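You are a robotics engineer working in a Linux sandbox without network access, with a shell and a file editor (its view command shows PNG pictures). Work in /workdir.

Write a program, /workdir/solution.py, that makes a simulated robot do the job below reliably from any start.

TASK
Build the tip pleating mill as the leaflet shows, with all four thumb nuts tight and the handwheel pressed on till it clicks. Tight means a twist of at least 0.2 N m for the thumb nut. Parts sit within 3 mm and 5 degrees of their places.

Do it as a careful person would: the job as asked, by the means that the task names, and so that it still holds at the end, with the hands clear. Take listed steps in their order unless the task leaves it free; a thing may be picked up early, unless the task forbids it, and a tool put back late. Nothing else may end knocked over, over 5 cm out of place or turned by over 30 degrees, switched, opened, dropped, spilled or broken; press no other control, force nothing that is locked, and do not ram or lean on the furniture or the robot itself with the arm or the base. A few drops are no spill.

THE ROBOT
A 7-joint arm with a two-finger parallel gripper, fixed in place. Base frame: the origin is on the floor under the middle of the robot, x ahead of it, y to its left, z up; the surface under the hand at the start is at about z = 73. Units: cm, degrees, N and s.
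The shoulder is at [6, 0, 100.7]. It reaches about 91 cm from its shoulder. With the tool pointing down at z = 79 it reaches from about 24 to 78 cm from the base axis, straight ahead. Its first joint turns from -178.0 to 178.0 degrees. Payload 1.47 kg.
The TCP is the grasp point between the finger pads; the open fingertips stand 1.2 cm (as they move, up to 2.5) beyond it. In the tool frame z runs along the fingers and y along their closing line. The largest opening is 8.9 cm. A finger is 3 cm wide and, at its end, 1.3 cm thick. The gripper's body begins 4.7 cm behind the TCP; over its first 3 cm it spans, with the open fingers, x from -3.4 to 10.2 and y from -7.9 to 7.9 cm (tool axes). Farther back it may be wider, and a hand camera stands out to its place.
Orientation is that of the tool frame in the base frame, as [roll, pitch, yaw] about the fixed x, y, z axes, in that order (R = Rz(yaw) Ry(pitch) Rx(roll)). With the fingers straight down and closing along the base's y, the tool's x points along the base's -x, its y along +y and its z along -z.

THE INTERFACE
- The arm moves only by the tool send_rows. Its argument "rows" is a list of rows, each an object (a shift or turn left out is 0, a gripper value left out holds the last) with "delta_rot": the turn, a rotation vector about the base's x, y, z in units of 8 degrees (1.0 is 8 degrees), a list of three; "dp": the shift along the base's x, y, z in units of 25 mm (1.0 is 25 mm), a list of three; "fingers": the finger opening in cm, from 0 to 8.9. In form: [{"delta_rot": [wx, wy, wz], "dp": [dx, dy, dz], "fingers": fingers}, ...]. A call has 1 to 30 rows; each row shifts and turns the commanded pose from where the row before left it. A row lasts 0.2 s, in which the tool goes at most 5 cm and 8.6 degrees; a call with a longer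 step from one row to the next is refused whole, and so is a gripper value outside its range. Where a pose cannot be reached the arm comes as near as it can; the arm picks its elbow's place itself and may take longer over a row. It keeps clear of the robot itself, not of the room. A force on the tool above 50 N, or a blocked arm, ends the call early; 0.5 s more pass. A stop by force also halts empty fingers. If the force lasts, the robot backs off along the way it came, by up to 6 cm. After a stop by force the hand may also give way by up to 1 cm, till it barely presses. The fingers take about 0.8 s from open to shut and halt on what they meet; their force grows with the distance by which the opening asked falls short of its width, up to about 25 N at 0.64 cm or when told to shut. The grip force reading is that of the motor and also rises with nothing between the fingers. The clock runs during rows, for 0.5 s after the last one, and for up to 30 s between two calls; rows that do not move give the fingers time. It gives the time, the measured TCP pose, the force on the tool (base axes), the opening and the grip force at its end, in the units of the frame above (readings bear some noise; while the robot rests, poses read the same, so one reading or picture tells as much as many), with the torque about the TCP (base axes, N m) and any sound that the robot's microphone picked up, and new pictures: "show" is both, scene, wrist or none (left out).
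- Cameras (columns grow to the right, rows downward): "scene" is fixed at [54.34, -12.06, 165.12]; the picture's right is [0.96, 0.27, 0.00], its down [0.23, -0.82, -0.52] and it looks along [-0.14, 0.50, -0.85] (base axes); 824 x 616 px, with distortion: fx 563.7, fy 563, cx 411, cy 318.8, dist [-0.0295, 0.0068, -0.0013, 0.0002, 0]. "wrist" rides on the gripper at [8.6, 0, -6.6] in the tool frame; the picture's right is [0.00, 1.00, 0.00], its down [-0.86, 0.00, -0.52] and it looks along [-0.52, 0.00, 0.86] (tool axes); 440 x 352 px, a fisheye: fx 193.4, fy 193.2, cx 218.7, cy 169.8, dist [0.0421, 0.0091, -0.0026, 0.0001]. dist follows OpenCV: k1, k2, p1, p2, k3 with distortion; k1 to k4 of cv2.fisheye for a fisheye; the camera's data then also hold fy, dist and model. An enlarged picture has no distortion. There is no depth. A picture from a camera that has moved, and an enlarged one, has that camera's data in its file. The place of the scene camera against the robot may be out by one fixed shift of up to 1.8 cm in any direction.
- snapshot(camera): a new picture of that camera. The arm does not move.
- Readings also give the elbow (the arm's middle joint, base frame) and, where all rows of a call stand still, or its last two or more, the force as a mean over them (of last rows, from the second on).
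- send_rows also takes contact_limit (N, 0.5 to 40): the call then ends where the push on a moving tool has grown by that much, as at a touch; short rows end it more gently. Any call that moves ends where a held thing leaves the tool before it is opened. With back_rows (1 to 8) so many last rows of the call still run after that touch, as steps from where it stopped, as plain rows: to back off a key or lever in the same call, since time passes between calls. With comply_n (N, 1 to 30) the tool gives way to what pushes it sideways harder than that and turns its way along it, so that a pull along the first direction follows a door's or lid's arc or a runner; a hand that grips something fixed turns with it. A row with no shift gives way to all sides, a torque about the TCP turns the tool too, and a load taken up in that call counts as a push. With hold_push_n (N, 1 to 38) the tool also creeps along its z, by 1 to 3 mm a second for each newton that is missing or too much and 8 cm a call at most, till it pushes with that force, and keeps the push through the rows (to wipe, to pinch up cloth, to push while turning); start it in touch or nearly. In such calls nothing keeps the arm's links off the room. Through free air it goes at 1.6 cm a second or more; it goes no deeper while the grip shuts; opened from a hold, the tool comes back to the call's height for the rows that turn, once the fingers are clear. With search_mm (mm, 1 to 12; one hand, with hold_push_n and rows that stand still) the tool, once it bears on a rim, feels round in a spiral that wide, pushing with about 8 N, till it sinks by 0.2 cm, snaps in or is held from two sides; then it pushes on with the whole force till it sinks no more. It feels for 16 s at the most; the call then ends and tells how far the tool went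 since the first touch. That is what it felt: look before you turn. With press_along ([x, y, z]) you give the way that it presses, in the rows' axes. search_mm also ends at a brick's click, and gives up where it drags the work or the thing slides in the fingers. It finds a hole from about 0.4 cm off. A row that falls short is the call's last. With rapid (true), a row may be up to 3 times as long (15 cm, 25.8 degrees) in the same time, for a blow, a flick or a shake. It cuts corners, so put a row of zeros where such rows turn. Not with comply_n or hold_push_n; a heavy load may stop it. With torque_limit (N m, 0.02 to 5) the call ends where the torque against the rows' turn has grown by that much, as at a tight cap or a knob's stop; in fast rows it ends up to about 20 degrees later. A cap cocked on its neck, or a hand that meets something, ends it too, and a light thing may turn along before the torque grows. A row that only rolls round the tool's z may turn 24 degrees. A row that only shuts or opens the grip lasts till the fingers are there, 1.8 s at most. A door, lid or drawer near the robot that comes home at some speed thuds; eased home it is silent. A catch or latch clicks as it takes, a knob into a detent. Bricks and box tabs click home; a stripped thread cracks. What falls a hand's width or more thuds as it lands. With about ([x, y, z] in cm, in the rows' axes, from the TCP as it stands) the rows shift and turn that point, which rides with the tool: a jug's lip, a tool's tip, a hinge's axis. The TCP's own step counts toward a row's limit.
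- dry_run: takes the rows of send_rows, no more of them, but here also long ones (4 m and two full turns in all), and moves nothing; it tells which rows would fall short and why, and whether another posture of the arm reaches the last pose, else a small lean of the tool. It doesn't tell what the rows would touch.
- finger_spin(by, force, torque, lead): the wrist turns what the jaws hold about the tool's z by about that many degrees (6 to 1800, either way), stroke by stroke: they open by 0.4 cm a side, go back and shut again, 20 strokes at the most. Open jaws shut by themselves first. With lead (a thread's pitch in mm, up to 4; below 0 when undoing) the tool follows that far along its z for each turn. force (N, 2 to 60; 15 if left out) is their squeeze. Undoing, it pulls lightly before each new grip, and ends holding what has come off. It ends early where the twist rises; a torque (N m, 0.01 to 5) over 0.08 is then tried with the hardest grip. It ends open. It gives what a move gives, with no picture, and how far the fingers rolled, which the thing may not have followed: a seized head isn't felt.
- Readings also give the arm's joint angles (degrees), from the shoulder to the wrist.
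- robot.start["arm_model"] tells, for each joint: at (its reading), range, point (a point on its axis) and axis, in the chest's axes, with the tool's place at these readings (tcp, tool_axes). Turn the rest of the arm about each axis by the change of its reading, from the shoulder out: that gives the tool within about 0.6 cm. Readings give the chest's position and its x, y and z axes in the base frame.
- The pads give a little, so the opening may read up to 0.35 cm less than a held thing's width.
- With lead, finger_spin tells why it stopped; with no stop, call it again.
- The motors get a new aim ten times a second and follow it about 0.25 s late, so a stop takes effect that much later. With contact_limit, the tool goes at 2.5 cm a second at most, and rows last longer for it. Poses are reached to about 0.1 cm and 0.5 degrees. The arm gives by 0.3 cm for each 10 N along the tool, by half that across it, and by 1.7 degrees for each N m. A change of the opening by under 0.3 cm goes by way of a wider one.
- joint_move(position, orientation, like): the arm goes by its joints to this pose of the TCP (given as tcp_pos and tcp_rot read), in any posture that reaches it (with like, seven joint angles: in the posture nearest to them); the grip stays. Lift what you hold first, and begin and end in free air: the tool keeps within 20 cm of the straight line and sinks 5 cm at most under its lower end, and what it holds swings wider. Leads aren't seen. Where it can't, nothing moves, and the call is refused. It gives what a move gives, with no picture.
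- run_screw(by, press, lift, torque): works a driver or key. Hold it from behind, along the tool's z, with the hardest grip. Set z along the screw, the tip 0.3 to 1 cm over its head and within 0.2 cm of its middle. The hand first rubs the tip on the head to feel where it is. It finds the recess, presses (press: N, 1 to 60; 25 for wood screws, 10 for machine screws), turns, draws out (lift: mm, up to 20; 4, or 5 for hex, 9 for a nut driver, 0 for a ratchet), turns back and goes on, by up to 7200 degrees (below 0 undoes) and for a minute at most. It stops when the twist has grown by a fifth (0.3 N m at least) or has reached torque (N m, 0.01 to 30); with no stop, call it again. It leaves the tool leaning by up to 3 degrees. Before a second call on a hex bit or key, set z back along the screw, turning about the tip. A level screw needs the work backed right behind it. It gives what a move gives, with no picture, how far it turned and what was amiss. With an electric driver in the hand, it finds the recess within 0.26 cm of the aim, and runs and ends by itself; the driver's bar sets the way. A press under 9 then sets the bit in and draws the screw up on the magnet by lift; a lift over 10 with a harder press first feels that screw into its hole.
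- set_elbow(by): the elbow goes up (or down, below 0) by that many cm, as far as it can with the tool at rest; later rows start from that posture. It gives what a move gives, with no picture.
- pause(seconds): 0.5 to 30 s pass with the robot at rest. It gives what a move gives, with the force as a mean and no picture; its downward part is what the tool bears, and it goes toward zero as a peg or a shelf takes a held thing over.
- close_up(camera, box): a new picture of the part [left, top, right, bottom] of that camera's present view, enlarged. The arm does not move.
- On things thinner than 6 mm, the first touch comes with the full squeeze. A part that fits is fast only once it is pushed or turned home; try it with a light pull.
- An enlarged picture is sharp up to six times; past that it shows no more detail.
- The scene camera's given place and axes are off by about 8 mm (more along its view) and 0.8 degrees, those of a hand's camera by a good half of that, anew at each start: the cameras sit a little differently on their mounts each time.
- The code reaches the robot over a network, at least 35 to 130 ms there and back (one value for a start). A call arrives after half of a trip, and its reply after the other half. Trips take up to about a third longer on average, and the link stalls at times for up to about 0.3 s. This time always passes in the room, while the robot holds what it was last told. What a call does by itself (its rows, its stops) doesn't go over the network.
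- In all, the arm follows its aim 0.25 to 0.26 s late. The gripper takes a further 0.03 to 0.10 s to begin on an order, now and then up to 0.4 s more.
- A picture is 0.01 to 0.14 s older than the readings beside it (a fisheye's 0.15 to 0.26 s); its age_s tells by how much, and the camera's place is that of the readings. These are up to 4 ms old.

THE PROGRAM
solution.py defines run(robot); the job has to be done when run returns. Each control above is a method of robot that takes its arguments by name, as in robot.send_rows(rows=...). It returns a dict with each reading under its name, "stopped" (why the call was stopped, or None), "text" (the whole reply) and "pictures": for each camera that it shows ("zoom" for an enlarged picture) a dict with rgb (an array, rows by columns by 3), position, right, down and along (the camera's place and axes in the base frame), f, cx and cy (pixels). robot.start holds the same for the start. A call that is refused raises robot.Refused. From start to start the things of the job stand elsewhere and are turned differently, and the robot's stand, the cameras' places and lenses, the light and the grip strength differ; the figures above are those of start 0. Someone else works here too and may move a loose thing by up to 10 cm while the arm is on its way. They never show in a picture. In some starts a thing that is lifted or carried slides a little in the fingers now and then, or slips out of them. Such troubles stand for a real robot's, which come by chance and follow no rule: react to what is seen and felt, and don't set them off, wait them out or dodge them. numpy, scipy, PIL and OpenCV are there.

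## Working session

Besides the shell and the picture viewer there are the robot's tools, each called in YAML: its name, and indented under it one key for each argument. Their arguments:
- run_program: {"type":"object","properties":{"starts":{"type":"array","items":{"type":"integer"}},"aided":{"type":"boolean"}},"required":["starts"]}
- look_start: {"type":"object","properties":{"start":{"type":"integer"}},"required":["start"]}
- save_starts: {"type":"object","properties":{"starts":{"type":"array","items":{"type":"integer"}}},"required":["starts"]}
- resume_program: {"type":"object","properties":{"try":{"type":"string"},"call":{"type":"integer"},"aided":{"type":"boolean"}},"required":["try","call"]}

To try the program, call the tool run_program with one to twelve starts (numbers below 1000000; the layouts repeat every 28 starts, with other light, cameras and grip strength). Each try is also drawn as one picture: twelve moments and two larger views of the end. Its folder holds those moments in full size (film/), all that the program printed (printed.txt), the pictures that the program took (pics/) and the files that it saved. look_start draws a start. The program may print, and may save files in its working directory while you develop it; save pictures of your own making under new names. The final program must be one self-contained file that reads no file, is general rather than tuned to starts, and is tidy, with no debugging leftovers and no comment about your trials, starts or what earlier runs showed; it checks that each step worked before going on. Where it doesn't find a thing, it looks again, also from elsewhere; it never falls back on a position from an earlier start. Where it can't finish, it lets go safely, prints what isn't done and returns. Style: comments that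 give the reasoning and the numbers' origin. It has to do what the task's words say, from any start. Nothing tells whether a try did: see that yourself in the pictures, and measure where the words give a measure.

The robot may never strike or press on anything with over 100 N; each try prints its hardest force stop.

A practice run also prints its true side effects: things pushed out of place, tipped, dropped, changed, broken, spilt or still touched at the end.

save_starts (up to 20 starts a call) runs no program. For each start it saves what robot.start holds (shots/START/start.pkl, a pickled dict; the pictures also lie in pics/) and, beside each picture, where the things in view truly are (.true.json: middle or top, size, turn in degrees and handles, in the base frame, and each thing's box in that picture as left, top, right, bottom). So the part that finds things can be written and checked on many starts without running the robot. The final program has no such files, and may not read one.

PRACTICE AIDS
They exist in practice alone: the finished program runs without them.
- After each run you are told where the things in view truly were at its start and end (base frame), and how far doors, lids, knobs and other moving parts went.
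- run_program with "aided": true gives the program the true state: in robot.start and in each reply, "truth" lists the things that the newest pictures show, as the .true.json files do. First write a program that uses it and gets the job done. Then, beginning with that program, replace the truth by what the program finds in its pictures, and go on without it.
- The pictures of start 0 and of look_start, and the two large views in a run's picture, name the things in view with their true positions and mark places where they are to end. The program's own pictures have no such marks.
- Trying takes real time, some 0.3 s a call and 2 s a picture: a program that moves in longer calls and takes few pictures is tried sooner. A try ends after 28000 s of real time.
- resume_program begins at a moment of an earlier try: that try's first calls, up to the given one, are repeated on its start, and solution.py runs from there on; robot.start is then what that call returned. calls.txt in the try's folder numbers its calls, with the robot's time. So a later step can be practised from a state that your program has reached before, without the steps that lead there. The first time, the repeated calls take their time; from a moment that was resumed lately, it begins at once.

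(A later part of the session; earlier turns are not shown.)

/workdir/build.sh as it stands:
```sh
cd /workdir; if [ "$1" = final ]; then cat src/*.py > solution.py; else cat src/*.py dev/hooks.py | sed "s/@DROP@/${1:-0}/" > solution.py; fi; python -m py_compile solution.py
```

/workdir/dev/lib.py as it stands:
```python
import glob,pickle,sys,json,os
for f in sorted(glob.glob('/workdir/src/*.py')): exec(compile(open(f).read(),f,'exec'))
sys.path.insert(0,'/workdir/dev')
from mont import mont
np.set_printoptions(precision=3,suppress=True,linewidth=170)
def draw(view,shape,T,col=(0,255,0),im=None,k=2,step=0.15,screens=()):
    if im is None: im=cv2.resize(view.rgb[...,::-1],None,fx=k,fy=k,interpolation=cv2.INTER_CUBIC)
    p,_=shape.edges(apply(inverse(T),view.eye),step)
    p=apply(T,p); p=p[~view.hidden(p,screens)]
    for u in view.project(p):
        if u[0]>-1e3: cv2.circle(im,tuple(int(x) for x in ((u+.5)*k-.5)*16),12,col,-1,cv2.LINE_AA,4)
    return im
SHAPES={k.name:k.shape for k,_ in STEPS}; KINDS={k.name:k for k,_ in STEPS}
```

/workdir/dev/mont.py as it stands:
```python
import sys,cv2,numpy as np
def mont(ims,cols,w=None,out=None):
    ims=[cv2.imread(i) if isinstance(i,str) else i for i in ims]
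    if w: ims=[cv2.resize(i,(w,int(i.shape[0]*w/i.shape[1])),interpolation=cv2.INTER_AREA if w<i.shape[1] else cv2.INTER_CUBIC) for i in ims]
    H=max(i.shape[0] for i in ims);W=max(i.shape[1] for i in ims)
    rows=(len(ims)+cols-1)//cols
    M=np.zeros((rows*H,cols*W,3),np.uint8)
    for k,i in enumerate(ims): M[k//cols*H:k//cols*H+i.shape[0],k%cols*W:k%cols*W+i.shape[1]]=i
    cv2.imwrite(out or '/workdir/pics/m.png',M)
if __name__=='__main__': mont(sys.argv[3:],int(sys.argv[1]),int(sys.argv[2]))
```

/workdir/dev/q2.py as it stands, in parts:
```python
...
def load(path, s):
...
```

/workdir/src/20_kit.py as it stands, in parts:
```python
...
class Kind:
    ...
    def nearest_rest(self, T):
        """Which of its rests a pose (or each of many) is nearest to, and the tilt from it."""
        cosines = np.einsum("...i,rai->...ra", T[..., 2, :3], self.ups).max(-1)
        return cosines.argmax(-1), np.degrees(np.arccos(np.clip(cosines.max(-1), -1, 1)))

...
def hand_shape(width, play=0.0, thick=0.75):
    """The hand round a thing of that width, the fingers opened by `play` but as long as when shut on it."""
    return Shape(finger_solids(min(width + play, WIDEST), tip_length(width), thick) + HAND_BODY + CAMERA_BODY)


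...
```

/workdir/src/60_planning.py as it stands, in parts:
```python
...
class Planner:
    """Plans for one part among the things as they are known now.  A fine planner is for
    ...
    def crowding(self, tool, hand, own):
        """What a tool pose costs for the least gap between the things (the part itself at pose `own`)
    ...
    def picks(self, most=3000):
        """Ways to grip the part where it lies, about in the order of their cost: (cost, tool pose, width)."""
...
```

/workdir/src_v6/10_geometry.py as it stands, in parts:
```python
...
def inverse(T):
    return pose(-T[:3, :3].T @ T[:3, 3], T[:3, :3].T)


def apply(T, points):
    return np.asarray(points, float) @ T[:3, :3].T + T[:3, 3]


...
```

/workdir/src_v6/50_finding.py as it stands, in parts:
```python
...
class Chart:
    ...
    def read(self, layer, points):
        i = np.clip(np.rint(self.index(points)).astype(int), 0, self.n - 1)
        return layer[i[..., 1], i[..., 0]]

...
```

```bash
cd /workdir && cat dev/q2.py && cat dev/hooks.py && ls runs/043_start238 && grep -n '!!' runs/043_start238/log.txt | head -60
```

```text
exec(open('/workdir/dev/lib.py').read())
class R: pass
def load(path, s):
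    d=pickle.load(open(path,'rb'))
    r=R(); r.start=pickle.load(open(f'/workdir/shots/{s}/start.pkl','rb')); arm=Arm(r); arm.note(d['reply']); arm.aim=arm.tool.copy(); arm.mount=d['mount']
    b=Bench(d['base'],arm.shoulder); b.board=d['board']; n=b.zone.size
    b.wood=np.unpackbits(d['wood'])[:n].reshape(b.zone.shape)>0; b.hidden=np.unpackbits(d['hidden'])[:n].reshape(b.zone.shape)>0
    class Top: seen=np.zeros_like(b.zone)
    b.note_room(Top,b.hidden)
    for p,(T,pl,fe,sa,he) in zip(b.parts,d['parts']): p.T,p.placed,p.fell,p.set_aside,p.held=T,pl,fe,sa,he
    return arm,b,b.parts[d['part']],d['goal']
if __name__=='__main__':
    arm,b,p,goal=load('/workdir/runs/031_start199/noplan080.pkl',3)
    az=bearing(p.middle-arm.shoulder)
    pl=plan_for(arm,b,p,goal); print(pl.cost,pl.width,pl.opening,pl.final,angle_apart(pl.gripped,p.T),arm.slack(pl.pick),inverse(pl.gripped)@pl.pick,sep="\n")
    for q in (b.parts[0],p,b.parts[14]):
        T0,pl0=q.T,q.placed; q.placed=False; Tp=p.T
        if q is not p: p.T=None
        row=[]
        for skew in ((30,45,60,-45) if q.kind is not NUT else (0,)):
            lo,hi=80,94
            while hi-lo>0.3:
                m=(lo+hi)/2; c=arm.shoulder+m*heading(az); q.T=flat_pose(c[0],c[1],73,az+90+skew)
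                ok=plan_for(arm,b,q,goal) is not None
                lo,hi=(m,hi) if ok else (lo,m)
            row.append(round(lo,1))
        print(q.kind.name,row,flush=True); q.T,q.placed=T0,pl0; p.T=Tp

# ================= development hooks (not part of the final program) =================
import time as _time, traceback as _tb, pickle as _pk, re as _re
np.set_printoptions(precision=2, suppress=True, linewidth=200)
_S = dict(n=0, truth=None, job=None, fits=[])
_LOG = open('log.txt', 'w')
def _say(*a):
    j = _S['job']
    print('[%d %.0fs]' % (_S['n'], j.arm.reply['time'] if j else 0), *a, file=_LOG, flush=True)
def _loud(*a):
    _say('!!', *a); _S.setdefault('loud', []).append(' '.join(str(x) for x in ('[%d]' % _S['n'],) + a))
class _Spy:
    def __init__(s, r): s._r, s.start = r, r.start; s.Refused = r.Refused
    def __getattr__(s, k):
        f = getattr(s._r, k)
        def g(**kw):
            _S['n'] += 1
            r = f(**kw)
            if r.get('truth'): _S['truth'] = r['truth']
            t = r.get('text', '')
            odd = [l[:110] for l in t.split('\n') if l and not _re.match('chest|elbow|joint|tcp_|time|contact_f|ft_t|opening|finger_f|mean f', l)]
            if odd and k not in ('snapshot', 'close_up'):
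                _say('   ', k, odd, 'F', r.get('contact_force'), 'o', r.get('opening'))
            return r
        return g
def _mill(T):
    j = _S['job']; b = j.lookout.bench
    return apply(inverse(b.base), T[:3, 3]) if b else T[:3, 3]
def _wrap(cls, name, after=None, before=None):
    f = getattr(cls, name) if isinstance(cls, type) else globals()[name]
    def g(*a, **k):
        pre = before(*a, **k) if before else None
        r = f(*a, **k)
        if after: after(r, pre, *a, **k)
        return r
    if isinstance(cls, type): setattr(cls, name, g)
    else: globals()[name] = g
_NAMES = {'brown bearing block': 'brown block', 'white bearing block': 'white block', 'blue bearing block': 'blue block'}
def _true(kind, T):
    t = _S['truth']
    if not t: return ''
    t = t if isinstance(t, list) else t.get('things', t)
    if isinstance(t, dict): t = [x for v in t.values() for x in (v if isinstance(v, list) else v.get('things', []))]
    c = [x for x in t if _NAMES.get(x['name'], x['name']) == kind.name]
    if not c: return 'true:unseen'
    m = apply(T, kind.shape.mid); x = min(c, key=lambda x: np.linalg.norm(x['centre'] - m))
    return 'true-est %s tilt %s' % (x['centre'] - m, x['tilt'])
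_wrap(None, 'fit', lambda r, p, *a, **k: _S['fits'].append(r))
_wrap(None, 'calibrate', lambda r, p, *a: _say('calib base', r[0][:3, 3], '%.2f' % bearing(r[0][:, 0]), 'mount', r[1][:3, 3], turn_vector(r[1][:3, :3]), 'sup %.2f' % r[2]))
def _sv(r, pre, b, view, fixed_camera=False):
    ch = []
    for p, T in zip(b.parts, pre[0]):
        if T is None and p.T is not None: ch.append('+%s%s' % (p.kind.name[:5], _mill(p.T).round(0)[:2]))
        elif T is not None and p.T is None: ch.append('-%s%s' % (p.kind.name[:5], _mill(T).round(0)[:2]))
        elif T is not None and np.linalg.norm(apply(T, p.shape.mid) - p.middle) > 1.5: ch.append('%s%s>%s' % (p.kind.name[:5], _mill(T).round(0)[:2], _mill(p.T).round(0)[:2]))
    miss = [p.kind.name for p in b.parts if p.T is None]
    if len(ch) > 8: ch = [len(ch)]
    if ch or miss: (_say if len(ch) == 1 and not isinstance(ch[0], str) and not miss else _loud)('survey', 'scene' if fixed_camera else 'wrist', *ch, 'missing', miss if miss else '-', '%.1fs' % (_time.process_time() - pre[1]))
_wrap(Bench, 'survey', _sv, lambda b, *a, **k: ([p.T for p in b.parts], _time.process_time()))
def _dump(what, goal=None, part=None, **more):
    j = _S['job']; b = j.lookout.bench; _S[what] = _S.get(what, 0) + 1
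    if what == 'noplan' and _S[what] > 6: return
    d = dict(base=b.base, board=b.board, wood=np.packbits(b.wood), hidden=np.packbits(b.hidden), parts=[(p.T, p.placed, p.fell, p.set_aside, p.held) for p in b.parts], mount=j.arm.mount,
             reply={k: v for k, v in j.arm.reply.items() if k not in ('pictures', 'truth')}, goal=goal, part=b.parts.index(part) if part else None, truth=_S['truth'], **more)
    _pk.dump(d, open('%s%03d.pkl' % (what, _S['n']), 'wb'))
def _pl(r, t, P, goal):
    if r is None: return _dump('noplan', goal, P.part) or _loud('NO PLAN', P.fine, P.kind.name, _mill(P.part.T), '%.1fs' % (_time.process_time() - t))
    _say('plan', P.kind.name, 'FINE' * P.fine, 'ASKEW' * (P.play > 3), _mill(P.part.T).round(1), 'direct' if r.final else 'aside%s' % _mill(r.goal).round(0), 'w%.1f lean %.0f spin %.0f slack %.1f cost %.1f (%.1fs)' % (r.width, angle_between(r.pick[:3, 2], -EZ), P.arm.spin(r.pick), P.arm.slack(r.pick), r.cost, _time.process_time() - t))
_wrap(Planner, 'plan', _pl, lambda *a: _time.process_time())
_wrap(Lookout, 'examine', lambda r, T, L, p: (_say if r else _loud)('examine', p.kind.name, r, *(('sup %.2f' % _S['fits'][-1][1] if p.views else 'sup %.2f' % _S['bf'][-1][1], 'rest %d tilt %.0f' % p.kind.nearest_rest(p.T), 'moved', p.middle - apply(T, p.shape.mid), _true(p.kind, p.T)) if r else ())), lambda L, p: p.T)
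_wrap(Lookout, 'go', lambda r, _, L, T, **k: r or _loud('GO FAILED', _mill(L.arm.tool), _mill(T), L.arm.reply['joint angles']))
_wrap(Job, 'take', lambda r, _, J, p, pl: (_say if r else _loud)('take', p.kind.name, r, 'o', J.arm.opening, 'J7 %.0f/%.0f' % (J.arm.reply['joint angles'][6], -J.arm.spin(J.arm.tool)), 'off', apply(inverse(J.arm.tool), pl.pick[:3, 3])))
def _sih(r, pre, J, *a):
    m = J.part.shape.mid; f = _S['fits']; far = max(f[1:], key=lambda f: f[1]); exp = J.in_hand
    T = inverse(r[0].tool) @ r[1]
    _S['sih'] = 'sup %.2f/%.2f' % (f[0][1], far[1]) + ' d %s rot %.1f' % (apply(T, m) - apply(exp, m), turn_vector(T[:3, :3] @ exp[:3, :3].T)[1])
    if r[2] < 0.42: _loud('HOLD UNSEEN', J.part.kind.name, _S['sih'])
_wrap(Job, 'look_in_hand', _sih, lambda *a: _S['fits'].clear())
def _ch(name):
    def f(r, pre, J):
        slid = J.in_hand is not pre
        (_loud if slid or r is False else _say)(name, J.part.kind.name, 'SLID' if slid else 'SWUNG' if r is False else '', _S['sih'], _true(J.part.kind, J.arm.tool @ J.in_hand))
    return f
_wrap(Job, 'check_hold', _ch('hold'), lambda J: J.in_hand)
_wrap(Job, 'note_hold', _ch('grip'), lambda J: J.in_hand)
_wrap(Job, 'push', lambda r, _, J, T: (_say if r else _loud)('push', J.part.kind.name, r, 'short %.2f' % J.short_of(T, -EZ), 'F', J.arm.force))
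_wrap(Job, 'press_on', lambda r, _, J, *a: (_say if r else _loud)('press', r, _mill(J.arm.tool @ J.in_hand)))
_wrap(Job, 'tighten', lambda r, _, J, g: r or _loud('NOT TIGHT'))
_wrap(Arm, 'feel_for_hole', lambda r, _, A, *a: _loud('felt', _S['job'].part.kind.name, [l[-22:] for l in A.reply['text'].split('\n') if 'since' in l], (A.reply['stopped'] or '')[:40]))
_wrap(Job, 'after_slip', None, lambda J: _loud('SLIP', J.part.kind.name, _mill(J.arm.tool), 'o', J.arm.opening))
_S['bf'] = []
_wrap(None, 'best_fit', lambda r, p, *a, **k: _S['bf'].append(r))
_wrap(Lookout, 'confirm', lambda r, _, L, p, g: (_say if r and len(_S['bf']) == 1 else _loud)('confirm', p.kind.name, r, len(_S['bf']), 'sup %.2f' % _S['bf'][-1][1], L.bench.base[:3, :3].T @ (_S['bf'][-1][0][:3, 3] - g[:3, 3]), _true(p.kind, g)), lambda L, p, g: _S['bf'].clear())
_wrap(None, 'free_pose', lambda r, *a: _S.update(fp=r[1]))
_wrap(Lookout, 'make_out', lambda r, _, L, p, c: _loud('make_out', p.kind.name, 'sup %.2f/%.2f' % (_S['bf'][-1][1], _S['fp']), *(('none',) if p.T is None else (len(p.views), _mill(p.T).round(1), 'rest %d tilt %.0f' % p.kind.nearest_rest(p.T), _true(p.kind, p.T)))))
_wrap(None, 'step_out', lambda r, _, *a: r.any() and _loud('STEP OUT', r))
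_wrap(Job, 'put_back', None, lambda J: _loud('PUT BACK', J.part.kind.name))
_wrap(Arm, 'raise_elbow', lambda r, pre, A: A.reply is pre or _say('elbow', pre['elbow'], '>', A.reply['elbow'], A.reply['joint angles'], A.reply['time'] - pre['time']), lambda A: A.reply)
_wrap(Arm, 'untwist', lambda r, pre, A: _loud('UNTWIST', pre, '>', A.reply['joint angles']), lambda A: A.reply['joint angles'])
_wrap(Arm, 'is_at', lambda r, _, A, T, *a: r or _loud('NOT AT', A.tool[:3, 3] - T[:3, 3], turn_vector(A.tool[:3, :3] @ T[:3, :3].T), A.reply['joint angles'], A.reply['elbow']))
_DROP = @DROP@
if _DROP == -2:
    _DROP = 0; _pf = plan_for
    def plan_for(arm, bench, part, goal):
        k = bench.parts.index(part)
        if not part.shunned and not part.set_aside and not part.fell and part.kind in (BROWN, WHITE, BLUE, BRASS):
            return Planner(arm, bench, part, fine=True, askew=(20, -35, 20, 35, -20, 20, -35, 35)[k]).plan(goal) or _pf(arm, bench, part, goal)
        return _pf(arm, bench, part, goal)
    STEPS_ALL = STEPS
    def _short(self):
        self.lookout.begin(); self.bench = self.lookout.bench
        for kind, at in STEPS[:8]:
            self.install(kind, self.bench.base @ pose(at)); self.steps_done += 1
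    Job.run = _short
if _DROP < 0:
    _DROP = 0; _travel = travel
    def travel(arm, bench, goal, load=None, **o):
        _S['tr'] = _S.get('tr', 0) + 1
        if bench and _S['tr'] % 11 == 0:
            az, *_, spin = arm.unfold(arm.tool); T = arm.fold([az, 45, 6, 0, -20, 0])
            arm.follow(way_over(arm, bench, T, load))
            try:
                arm.note(arm.robot.joint_move(position=T[:3, 3].tolist(), orientation=Rotation.from_matrix(T[:3, :3]).as_euler('xyz', degrees=True).tolist(), like=[az, 0, 0, 100, -170, -60, 160])); arm.aim = arm.tool.copy()
                _loud('FORCED FLIP', load is not None, arm.reply['joint angles'])
            except arm.robot.Refused as e: _loud('flip refused', e)
        return _travel(arm, bench, goal, load, **o)
if _DROP:
    _carry = Job.carry
    def carry(self, T):
        rng = _S.setdefault('rng', np.random.default_rng(int(abs(self.bench.base[0, 3] * 1e4))))
        arm = self.arm
        if not self.part.fell and rng.random() < _DROP:
            poses = way_over(arm, self.bench, arm.drawn_in(self.tool_for(T), 0.3), apply(self.in_hand, self.part.shape.skin(1.0)))
            n = int(rng.integers(2, len(poses) + 1))
            arm.follow(poses[:n]); arm.grip(min(self.width + 1.0, 8.9)); arm.wait(1.0); arm.grip(0)
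            raise Slipped
        return _carry(self, T)
    Job.carry = carry
    Job.tighten = lambda self, goal: True
    _conf = Lookout.confirm
    Lookout.confirm = lambda self, part, goal: part.kind is NUT or _conf(self, part, goal)
    def _as(r, pre, J):
        k, m = pre; t = _S['truth']
        if not t: return
        J.robot.snapshot(camera='scene'); t = _S['truth']
        c = [x for x in (t if isinstance(t, list) else [x for v in t.values() for x in v]) if _NAMES.get(x['name'], x['name']) == k.name]
        _say('  TRUE', [(_mill(pose(x['centre'])).round(1).tolist(), x['tilt']) for x in c])
    _wrap(Job, 'after_slip', None, lambda J: _as(None, (J.part.kind, None), J))
_wrap(Job, '__init__', lambda r, _, J, robot: _S.update(job=J))
_run = run
def run(robot):
    t = _time.time()
    try: _run(_Spy(robot))
    except Exception:
        _loud(_tb.format_exc()[-700:])
    print('\n'.join(l[:120] if 'line' not in l else l for l in _S.get('loud', [])[-8:]))
    print('steps', _S['job'].steps_done, 'calls', _S['n'], 'real %.0f cpu %.0f' % (_time.time() - t, _time.process_time()))
calls.txt
film
film.png
log.txt
noplan248.pkl
noplan251.pkl
noplan255.pkl
pics
printed.txt
solution.py
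4:[18 28s] !! survey wrist white[-4. 21.]>[-3. 20.] missing - 1.4s
5:[18 28s] !! survey wrist white[-25.  14.]>[-23.  12.] missing - 0.9s
20:[43 95s] !! SLIP brown block [-28.71   0.01   6.27] o 0.0
21:[47 99s] !! survey wrist +brown[-29.  -0.] missing - 1.4s
22:[56 113s] !! make_out brown block sup 0.59/0.59 4 [-28.7  -0.    0. ] rest 0 tilt 0 
44:[95 226s] !! SLIP white block [-5.6  -1.54 16.73] o 0.0
45:[99 234s] !! survey wrist missing ['white block'] 2.3s
46:[102 240s] !! survey wrist missing ['white block'] 2.2s
47:[105 246s] !! survey wrist +white[-5. -6.] missing - 2.0s
48:[108 252s] !! make_out white block sup 0.63/0.63 4 [-5.6 -0.   5.1] rest 0 tilt 0 
62:[133 330s] !! SLIP brass roller [19.99 12.06  6.14] o 0.01
63:[137 334s] !! survey wrist +brass[20. 12.] missing - 1.3s
64:[146 348s] !! make_out brass roller sup 0.56/0.56 4 [20.1 12.1  2.2] rest 0 tilt 0 
72:[162 408s] !! confirm brass roller True 2 sup 0.54 [ 0.06 -0.02 -0.09] 
79:[173 431s] !! SLIP blue block [-11.43  -5.32  17.36] o 0.0
80:[177 435s] !! survey wrist +blue [-12.  -7.] missing - 1.3s
81:[186 449s] !! make_out blue block sup 0.73/0.73 4 [-12.  -7.   0.] rest 0 tilt 0 
96:[211 521s] !! SLIP blue block [ 5.6   0.06 15.45] o 0.0
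97:[215 526s] !! survey wrist missing ['blue block'] 1.2s
98:[218 531s] !! survey wrist missing ['blue block'] 0.9s
99:[221 535s] !! survey wrist missing ['blue block'] 0.9s
100:[224 540s] !! survey wrist missing ['blue block'] 0.8s
101:[224 540s] !! make_out blue block sup 0.62/0.62 4 [5.6 0.  8. ] rest 0 tilt 1 
108:[235 588s] !! SLIP thumb nut [ 0.43 -7.46 14.24] o 0.0
109:[239 595s] !! survey wrist missing ['thumb nut'] 1.1s
110:[242 599s] !! survey wrist missing ['thumb nut'] 0.6s
111:[245 604s] !! survey wrist missing ['thumb nut'] 0.7s
112:[248 608s] !! survey wrist missing ['thumb nut'] 0.6s
113:[248 608s] !! make_out thumb nut sup 0.57/0.57 4 [-0.5 -7.7  1.4] rest 0 tilt 24 
114:[248 608s] !! NO PLAN False thumb nut [-0.5  -7.71  1.4 ] 0.7s
115:[248 608s] !! NO PLAN True thumb nut [-0.5  -7.71  1.4 ] 1.8s
118:[251 645s] !! NO PLAN False thumb nut [-0.47 -7.7   1.43] 0.6s
119:[251 645s] !! NO PLAN True thumb nut [-0.47 -7.7   1.43] 1.5s
121:[255 670s] !! take thumb nut False o 6.05 J7 -27/-21 off [ 0.12 -0.07  6.49]
122:[255 670s] !! NO PLAN False thumb nut [-0.47 -7.7   1.43] 0.6s
123:[255 670s] !! NO PLAN True thumb nut [-0.47 -7.7   1.43] 1.6s
125:[270 704s] !! make_out thumb nut sup 0.55/0.55 4 [-0.5 -7.8  1.4] rest 0 tilt 25 
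126:[270 704s] !! examine thumb nut False
127:[270 704s] !! NO PLAN False thumb nut [-0.48 -7.76  1.39] 0.7s
128:[270 704s] !! NO PLAN True thumb nut [-0.48 -7.76  1.39] 1.6s
131:[274 746s] !! NO PLAN False thumb nut [-0.5  -7.76  1.52] 0.8s
132:[274 746s] !! NO PLAN True thumb nut [-0.5  -7.76  1.52] 1.7s
134:[278 768s] !! take thumb nut False o 6.04 J7 135/158 off [0.04 0.02 6.56]
135:[278 768s] !! NO PLAN False thumb nut [-0.5  -7.76  1.52] 0.5s
136:[278 768s] !! NO PLAN True thumb nut [-0.5  -7.76  1.52] 1.3s
138:[294 809s] !! make_out thumb nut sup 0.56/0.56 4 [-0.5 -7.7  1.4] rest 0 tilt 25 
139:[294 809s] !! examine thumb nut False
140:[294 809s] !! NO PLAN False thumb nut [-0.49 -7.73  1.44] 0.6s
141:[294 809s] !! NO PLAN True thumb nut [-0.49 -7.73  1.44] 1.5s
144:[297 846s] !! NO PLAN False thumb nut [-0.48 -7.73  1.46] 0.6s
145:[297 846s] !! NO PLAN True thumb nut [-0.48 -7.73  1.46] 1.3s
147:[301 868s] !! take thumb nut False o 6.11 J7 -42/-0 off [-0.03  0.09  6.49]
148:[301 868s] !! NO PLAN False thumb nut [-0.48 -7.73  1.46] 0.6s
149:[301 868s] !! NO PLAN True thumb nut [-0.48 -7.73  1.46] 1.3s
153:[318 908s] !! make_out thumb nut sup 0.56/0.56 4 [-0.5 -7.7  1.4] rest 0 tilt 25 
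154:[318 908s] !! examine thumb nut False
155:[318 908s] !! NO PLAN False thumb nut [-0.48 -7.74  1.4 ] 0.5s
156:[318 908s] !! NO PLAN True thumb nut [-0.48 -7.74  1.4 ] 1.4s
159:[321 944s] !! NO PLAN False thumb nut [-0.45 -7.74  1.42] 0.6s
160:[321 944s] !! NO PLAN True thumb nut [-0.45 -7.74  1.42] 1.8s
```

```bash
cd /workdir && sed -n 114,150p runs/043_start238/log.txt | cut -c1-220; cat dev/lib.py; ls runs/043_start238/pics | sed -n '60,110p'
```

```text
[248 608s] !! NO PLAN False thumb nut [-0.5  -7.71  1.4 ] 0.7s
[248 608s] !! NO PLAN True thumb nut [-0.5  -7.71  1.4 ] 1.8s
[248 608s] plan thumb nut FINE ASKEW [-0.5 -7.7  1.4] aside[-17.  -4.   0.] w2.6 lean 7 spin 19 slack 31.6 cost 8.7 (11.2s)
[251 645s] examine thumb nut True sup 0.55 rest 0 tilt 23 moved [ 0.02 -0.02  0.03] 
[251 645s] !! NO PLAN False thumb nut [-0.47 -7.7   1.43] 0.6s
[251 645s] !! NO PLAN True thumb nut [-0.47 -7.7   1.43] 1.5s
[251 645s] plan thumb nut FINE ASKEW [-0.5 -7.7  1.4] aside[-17.  -4.   0.] w2.6 lean 8 spin 19 slack 31.9 cost 7.9 (13.9s)
[255 670s] !! take thumb nut False o 6.05 J7 -27/-21 off [ 0.12 -0.07  6.49]
[255 670s] !! NO PLAN False thumb nut [-0.47 -7.7   1.43] 0.6s
[255 670s] !! NO PLAN True thumb nut [-0.47 -7.7   1.43] 1.6s
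[255 670s] plan thumb nut FINE ASKEW [-0.5 -7.7  1.4] aside[-17.  -4.   0.] w2.6 lean 11 spin -18 slack 32.8 cost 9.9 (8.0s)
[270 704s] !! make_out thumb nut sup 0.55/0.55 4 [-0.5 -7.8  1.4] rest 0 tilt 25 
[270 704s] !! examine thumb nut False
[270 704s] !! NO PLAN False thumb nut [-0.48 -7.76  1.39] 0.7s
[270 704s] !! NO PLAN True thumb nut [-0.48 -7.76  1.39] 1.6s
[270 704s] plan thumb nut FINE ASKEW [-0.5 -7.8  1.4] aside[-17.  -4.   0.] w2.6 lean 13 spin -160 slack 35.4 cost 12.3 (10.4s)
[274 746s] examine thumb nut True sup 0.53 rest 0 tilt 25 moved [-0.01  0.02  0.13] 
[274 746s] !! NO PLAN False thumb nut [-0.5  -7.76  1.52] 0.8s
[274 746s] !! NO PLAN True thumb nut [-0.5  -7.76  1.52] 1.7s
[274 746s] plan thumb nut FINE ASKEW [-0.5 -7.8  1.5] aside[-17.  -4.   0.] w2.6 lean 13 spin -160 slack 35.1 cost 11.5 (10.2s)
[278 768s] !! take thumb nut False o 6.04 J7 135/158 off [0.04 0.02 6.56]
[278 768s] !! NO PLAN False thumb nut [-0.5  -7.76  1.52] 0.5s
[278 768s] !! NO PLAN True thumb nut [-0.5  -7.76  1.52] 1.3s
[278 768s] plan thumb nut FINE ASKEW [-0.5 -7.8  1.5] aside[-17.  -4.   0.] w2.6 lean 27 spin 0 slack 40.5 cost 13.2 (11.1s)
[294 809s] !! make_out thumb nut sup 0.56/0.56 4 [-0.5 -7.7  1.4] rest 0 tilt 25 
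[294 809s] !! examine thumb nut False
[294 809s] !! NO PLAN False thumb nut [-0.49 -7.73  1.44] 0.6s
[294 809s] !! NO PLAN True thumb nut [-0.49 -7.73  1.44] 1.5s
[294 809s] plan thumb nut FINE ASKEW [-0.5 -7.7  1.4] aside[-17.  -4.   0.] w2.6 lean 28 spin 0 slack 40.7 cost 12.9 (9.6s)
[297 846s] examine thumb nut True sup 0.54 rest 0 tilt 25 moved [ 0.01 -0.01  0.02] 
[297 846s] !! NO PLAN False thumb nut [-0.48 -7.73  1.46] 0.6s
[297 846s] !! NO PLAN True thumb nut [-0.48 -7.73  1.46] 1.3s
[297 846s] plan thumb nut FINE ASKEW [-0.5 -7.7  1.5] aside[-17.  -4.   0.] w2.6 lean 28 spin 0 slack 40.7 cost 12.0 (9.5s)
[301 868s] !! take thumb nut False o 6.11 J7 -42/-0 off [-0.03  0.09  6.49]
[301 868s] !! NO PLAN False thumb nut [-0.48 -7.73  1.46] 0.6s
[301 868s] !! NO PLAN True thumb nut [-0.48 -7.73  1.46] 1.3s
[301 868s] plan thumb nut FINE ASKEW [-0.5 -7.7  1.5] aside[-17.  -4.   0.] w2.6 lean 7 spin 18 slack 31.4 cost 14.0 (12.0s)
import glob,pickle,sys,json,os
for f in sorted(glob.glob('/workdir/src/*.py')): exec(compile(open(f).read(),f,'exec'))
sys.path.insert(0,'/workdir/dev')
from mont import mont
np.set_printoptions(precision=3,suppress=True,linewidth=170)
def draw(view,shape,T,col=(0,255,0),im=None,k=2,step=0.15,screens=()):
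    if im is None: im=cv2.resize(view.rgb[...,::-1],None,fx=k,fy=k,interpolation=cv2.INTER_CUBIC)
    p,_=shape.edges(apply(inverse(T),view.eye),step)
    p=apply(T,p); p=p[~view.hidden(p,screens)]
    for u in view.project(p):
        if u[0]>-1e3: cv2.circle(im,tuple(int(x) for x in ((u+.5)*k-.5)*16),12,col,-1,cv2.LINE_AA,4)
    return im
SHAPES={k.name:k.shape for k,_ in STEPS}; KINDS={k.name:k for k,_ in STEPS}
070_zoom.png
073_wrist.json
073_wrist.png
074_zoom.json
074_zoom.png
077_zoom.json
077_zoom.png
081_zoom.json
081_zoom.png
087_zoom.json
087_zoom.png
089_wrist.json
089_wrist.png
091_zoom.json
091_zoom.png
094_zoom.json
094_zoom.png
098_zoom.json
098_zoom.png
104_zoom.json
104_zoom.png
107_wrist.json
107_wrist.png
108_zoom.json
108_zoom.png
111_zoom.json
111_zoom.png
120_wrist.json
120_wrist.png
121_zoom.json
121_zoom.png
124_wrist.json
124_wrist.png
125_zoom.json
125_zoom.png
127_wrist.json
127_wrist.png
128_zoom.json
128_zoom.png
130_wrist.json
130_wrist.png
131_zoom.json
131_zoom.png
134_wrist.json
134_wrist.png
135_zoom.json
135_zoom.png
138_zoom.json
138_zoom.png
142_zoom.json
142_zoom.png
```

```bash
cd /workdir && sed -n 225,262p runs/043_start238/calls.txt | cut -c1-200; ls runs/043_start238/pics | grep png | sed -n '95,135p' | tr '\n' ' '; cat dev/mont.py
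```

```text
225 571.9 s send_rows
226 571.9 s snapshot
227 573.1 s close_up
228 579.0 s send_rows
229 580.2 s send_rows
230 580.2 s close_up
231 582.7 s send_rows
232 584.6 s send_rows
233 585.5 s send_rows
234 587.0 s pause
235 588.2 s send_rows
236 589.0 s send_rows
237 594.6 s send_rows
238 594.6 s snapshot
239 594.7 s close_up
240 599.4 s send_rows
241 599.4 s snapshot
242 599.5 s close_up
243 603.9 s send_rows
244 604.0 s snapshot
245 604.0 s close_up
246 608.5 s send_rows
247 608.5 s snapshot
248 608.6 s close_up
249 644.8 s send_rows
250 644.8 s snapshot
251 645.4 s close_up
252 666.8 s send_rows
253 668.3 s send_rows
254 669.3 s send_rows
255 670.5 s send_rows
256 684.0 s send_rows
257 684.1 s snapshot
258 684.7 s close_up
259 690.5 s send_rows
260 690.5 s snapshot
261 690.6 s close_up
262 694.9 s send_rows
250_wrist.png 251_zoom.png 254_wrist.png 255_zoom.png 257_wrist.png 258_zoom.png 261_wrist.png 262_zoom.png 265_zoom.png 273_wrist.png 274_zoom.png 276_wrist.png 277_zoom.png 280_wrist.png 281_zoom.png 283_wrist.png 284_zoom.png 287_wrist.png 288_zoom.png 295_wrist.png 296_zoom.png 298_wrist.png 299_zoom.png 301_wrist.png 302_zoom.png 304_wrist.png 305_zoom.png 307_wrist.png 308_zoom.png 312_wrist.png 313_zoom.png 321_wrist.png 322_zoom.png 324_wrist.png 325_zoom.png 327_wrist.png 328_zoom.png 330_wrist.png 331_zoom.png 333_wrist.png 334_zoom.png import sys,cv2,numpy as np
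def mont(ims,cols,w=None,out=None):
    ims=[cv2.imread(i) if isinstance(i,str) else i for i in ims]
    if w: ims=[cv2.resize(i,(w,int(i.shape[0]*w/i.shape[1])),interpolation=cv2.INTER_AREA if w<i.shape[1] else cv2.INTER_CUBIC) for i in ims]
    H=max(i.shape[0] for i in ims);W=max(i.shape[1] for i in ims)
    rows=(len(ims)+cols-1)//cols
    M=np.zeros((rows*H,cols*W,3),np.uint8)
    for k,i in enumerate(ims): M[k//cols*H:k//cols*H+i.shape[0],k%cols*W:k%cols*W+i.shape[1]]=i
    cv2.imwrite(out or '/workdir/pics/m.png',M)
if __name__=='__main__': mont(sys.argv[3:],int(sys.argv[1]),int(sys.argv[2]))
```

```bash
cd /workdir/runs/043_start238/pics && python /workdir/dev/mont.py 3 440 251_zoom.png 255_zoom.png 258_zoom.png 262_zoom.png 265_zoom.png 277_zoom.png
```

```text
(no output)
```

View /workdir/pics/m.png

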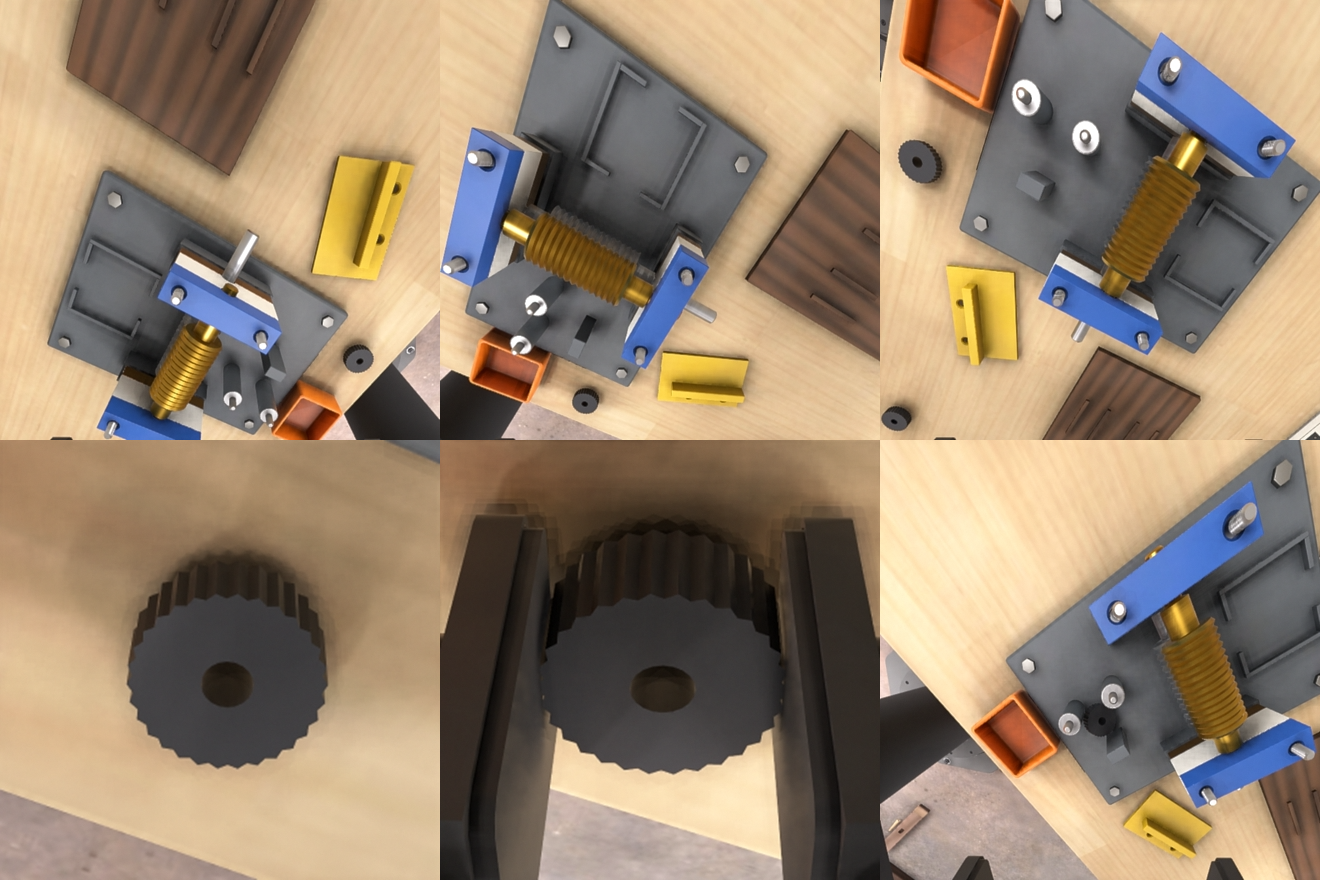

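```bash
cd /workdir && cat > dev/q3.py <<'EOF'
exec(open('/workdir/dev/q2.py').read().split("if __name__")[0])
import time
arm,b,p,goal=load('/workdir/runs/043_start238/noplan251.pkl',238%28)
print(apply(inverse(b.base),p.middle), p.kind.nearest_rest(p.T))
for play in (0.7,0.4):
  for thick in (1.3,0.75):
    P=Planner(arm,b,p,fine=True); P.play=play
    t=time.time(); picks=P.picks(100000)
    ok=[(c,T,w) for c,T,w in picks if np.isfinite(P.crowding(T,hand_shape(w,play,thick=thick),p.T))]
    print(play,thick,len(picks),len(ok),time.time()-t)
    for c,T,w in ok[:3]:
        M=inverse(b.base)@T; print('   ',round(c,1),w,M[:3,3],M[:3,1],M[:3,2])
EOF
python dev/q3.py
```

```text
[-0.344 -7.431  2.119] (np.int64(0), np.float64(23.336698350089268))
0.7 1.3 45 0 1.4679946899414062
0.7 0.75 45 0 1.108152151107788
0.4 1.3 63 0 1.1866717338562012
0.4 0.75 63 0 1.1255669593811035
```

```bash
cd /workdir && sh build.sh final && wc -l solution.py && awk 'length>120' solution.py | wc -l && grep -n -i -E 'debug|todo|open\(|pickle|truth|print\(' solution.py; md5sum solution.py
```

```text
2204 solution.py
0
2202:        print(f"Not done: {reason}. Still to fit:", ", ".join(kind.name for kind, _ in STEPS[job.steps_done:]))
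0312e1364a8c38188f628a5807141a24  solution.py
```

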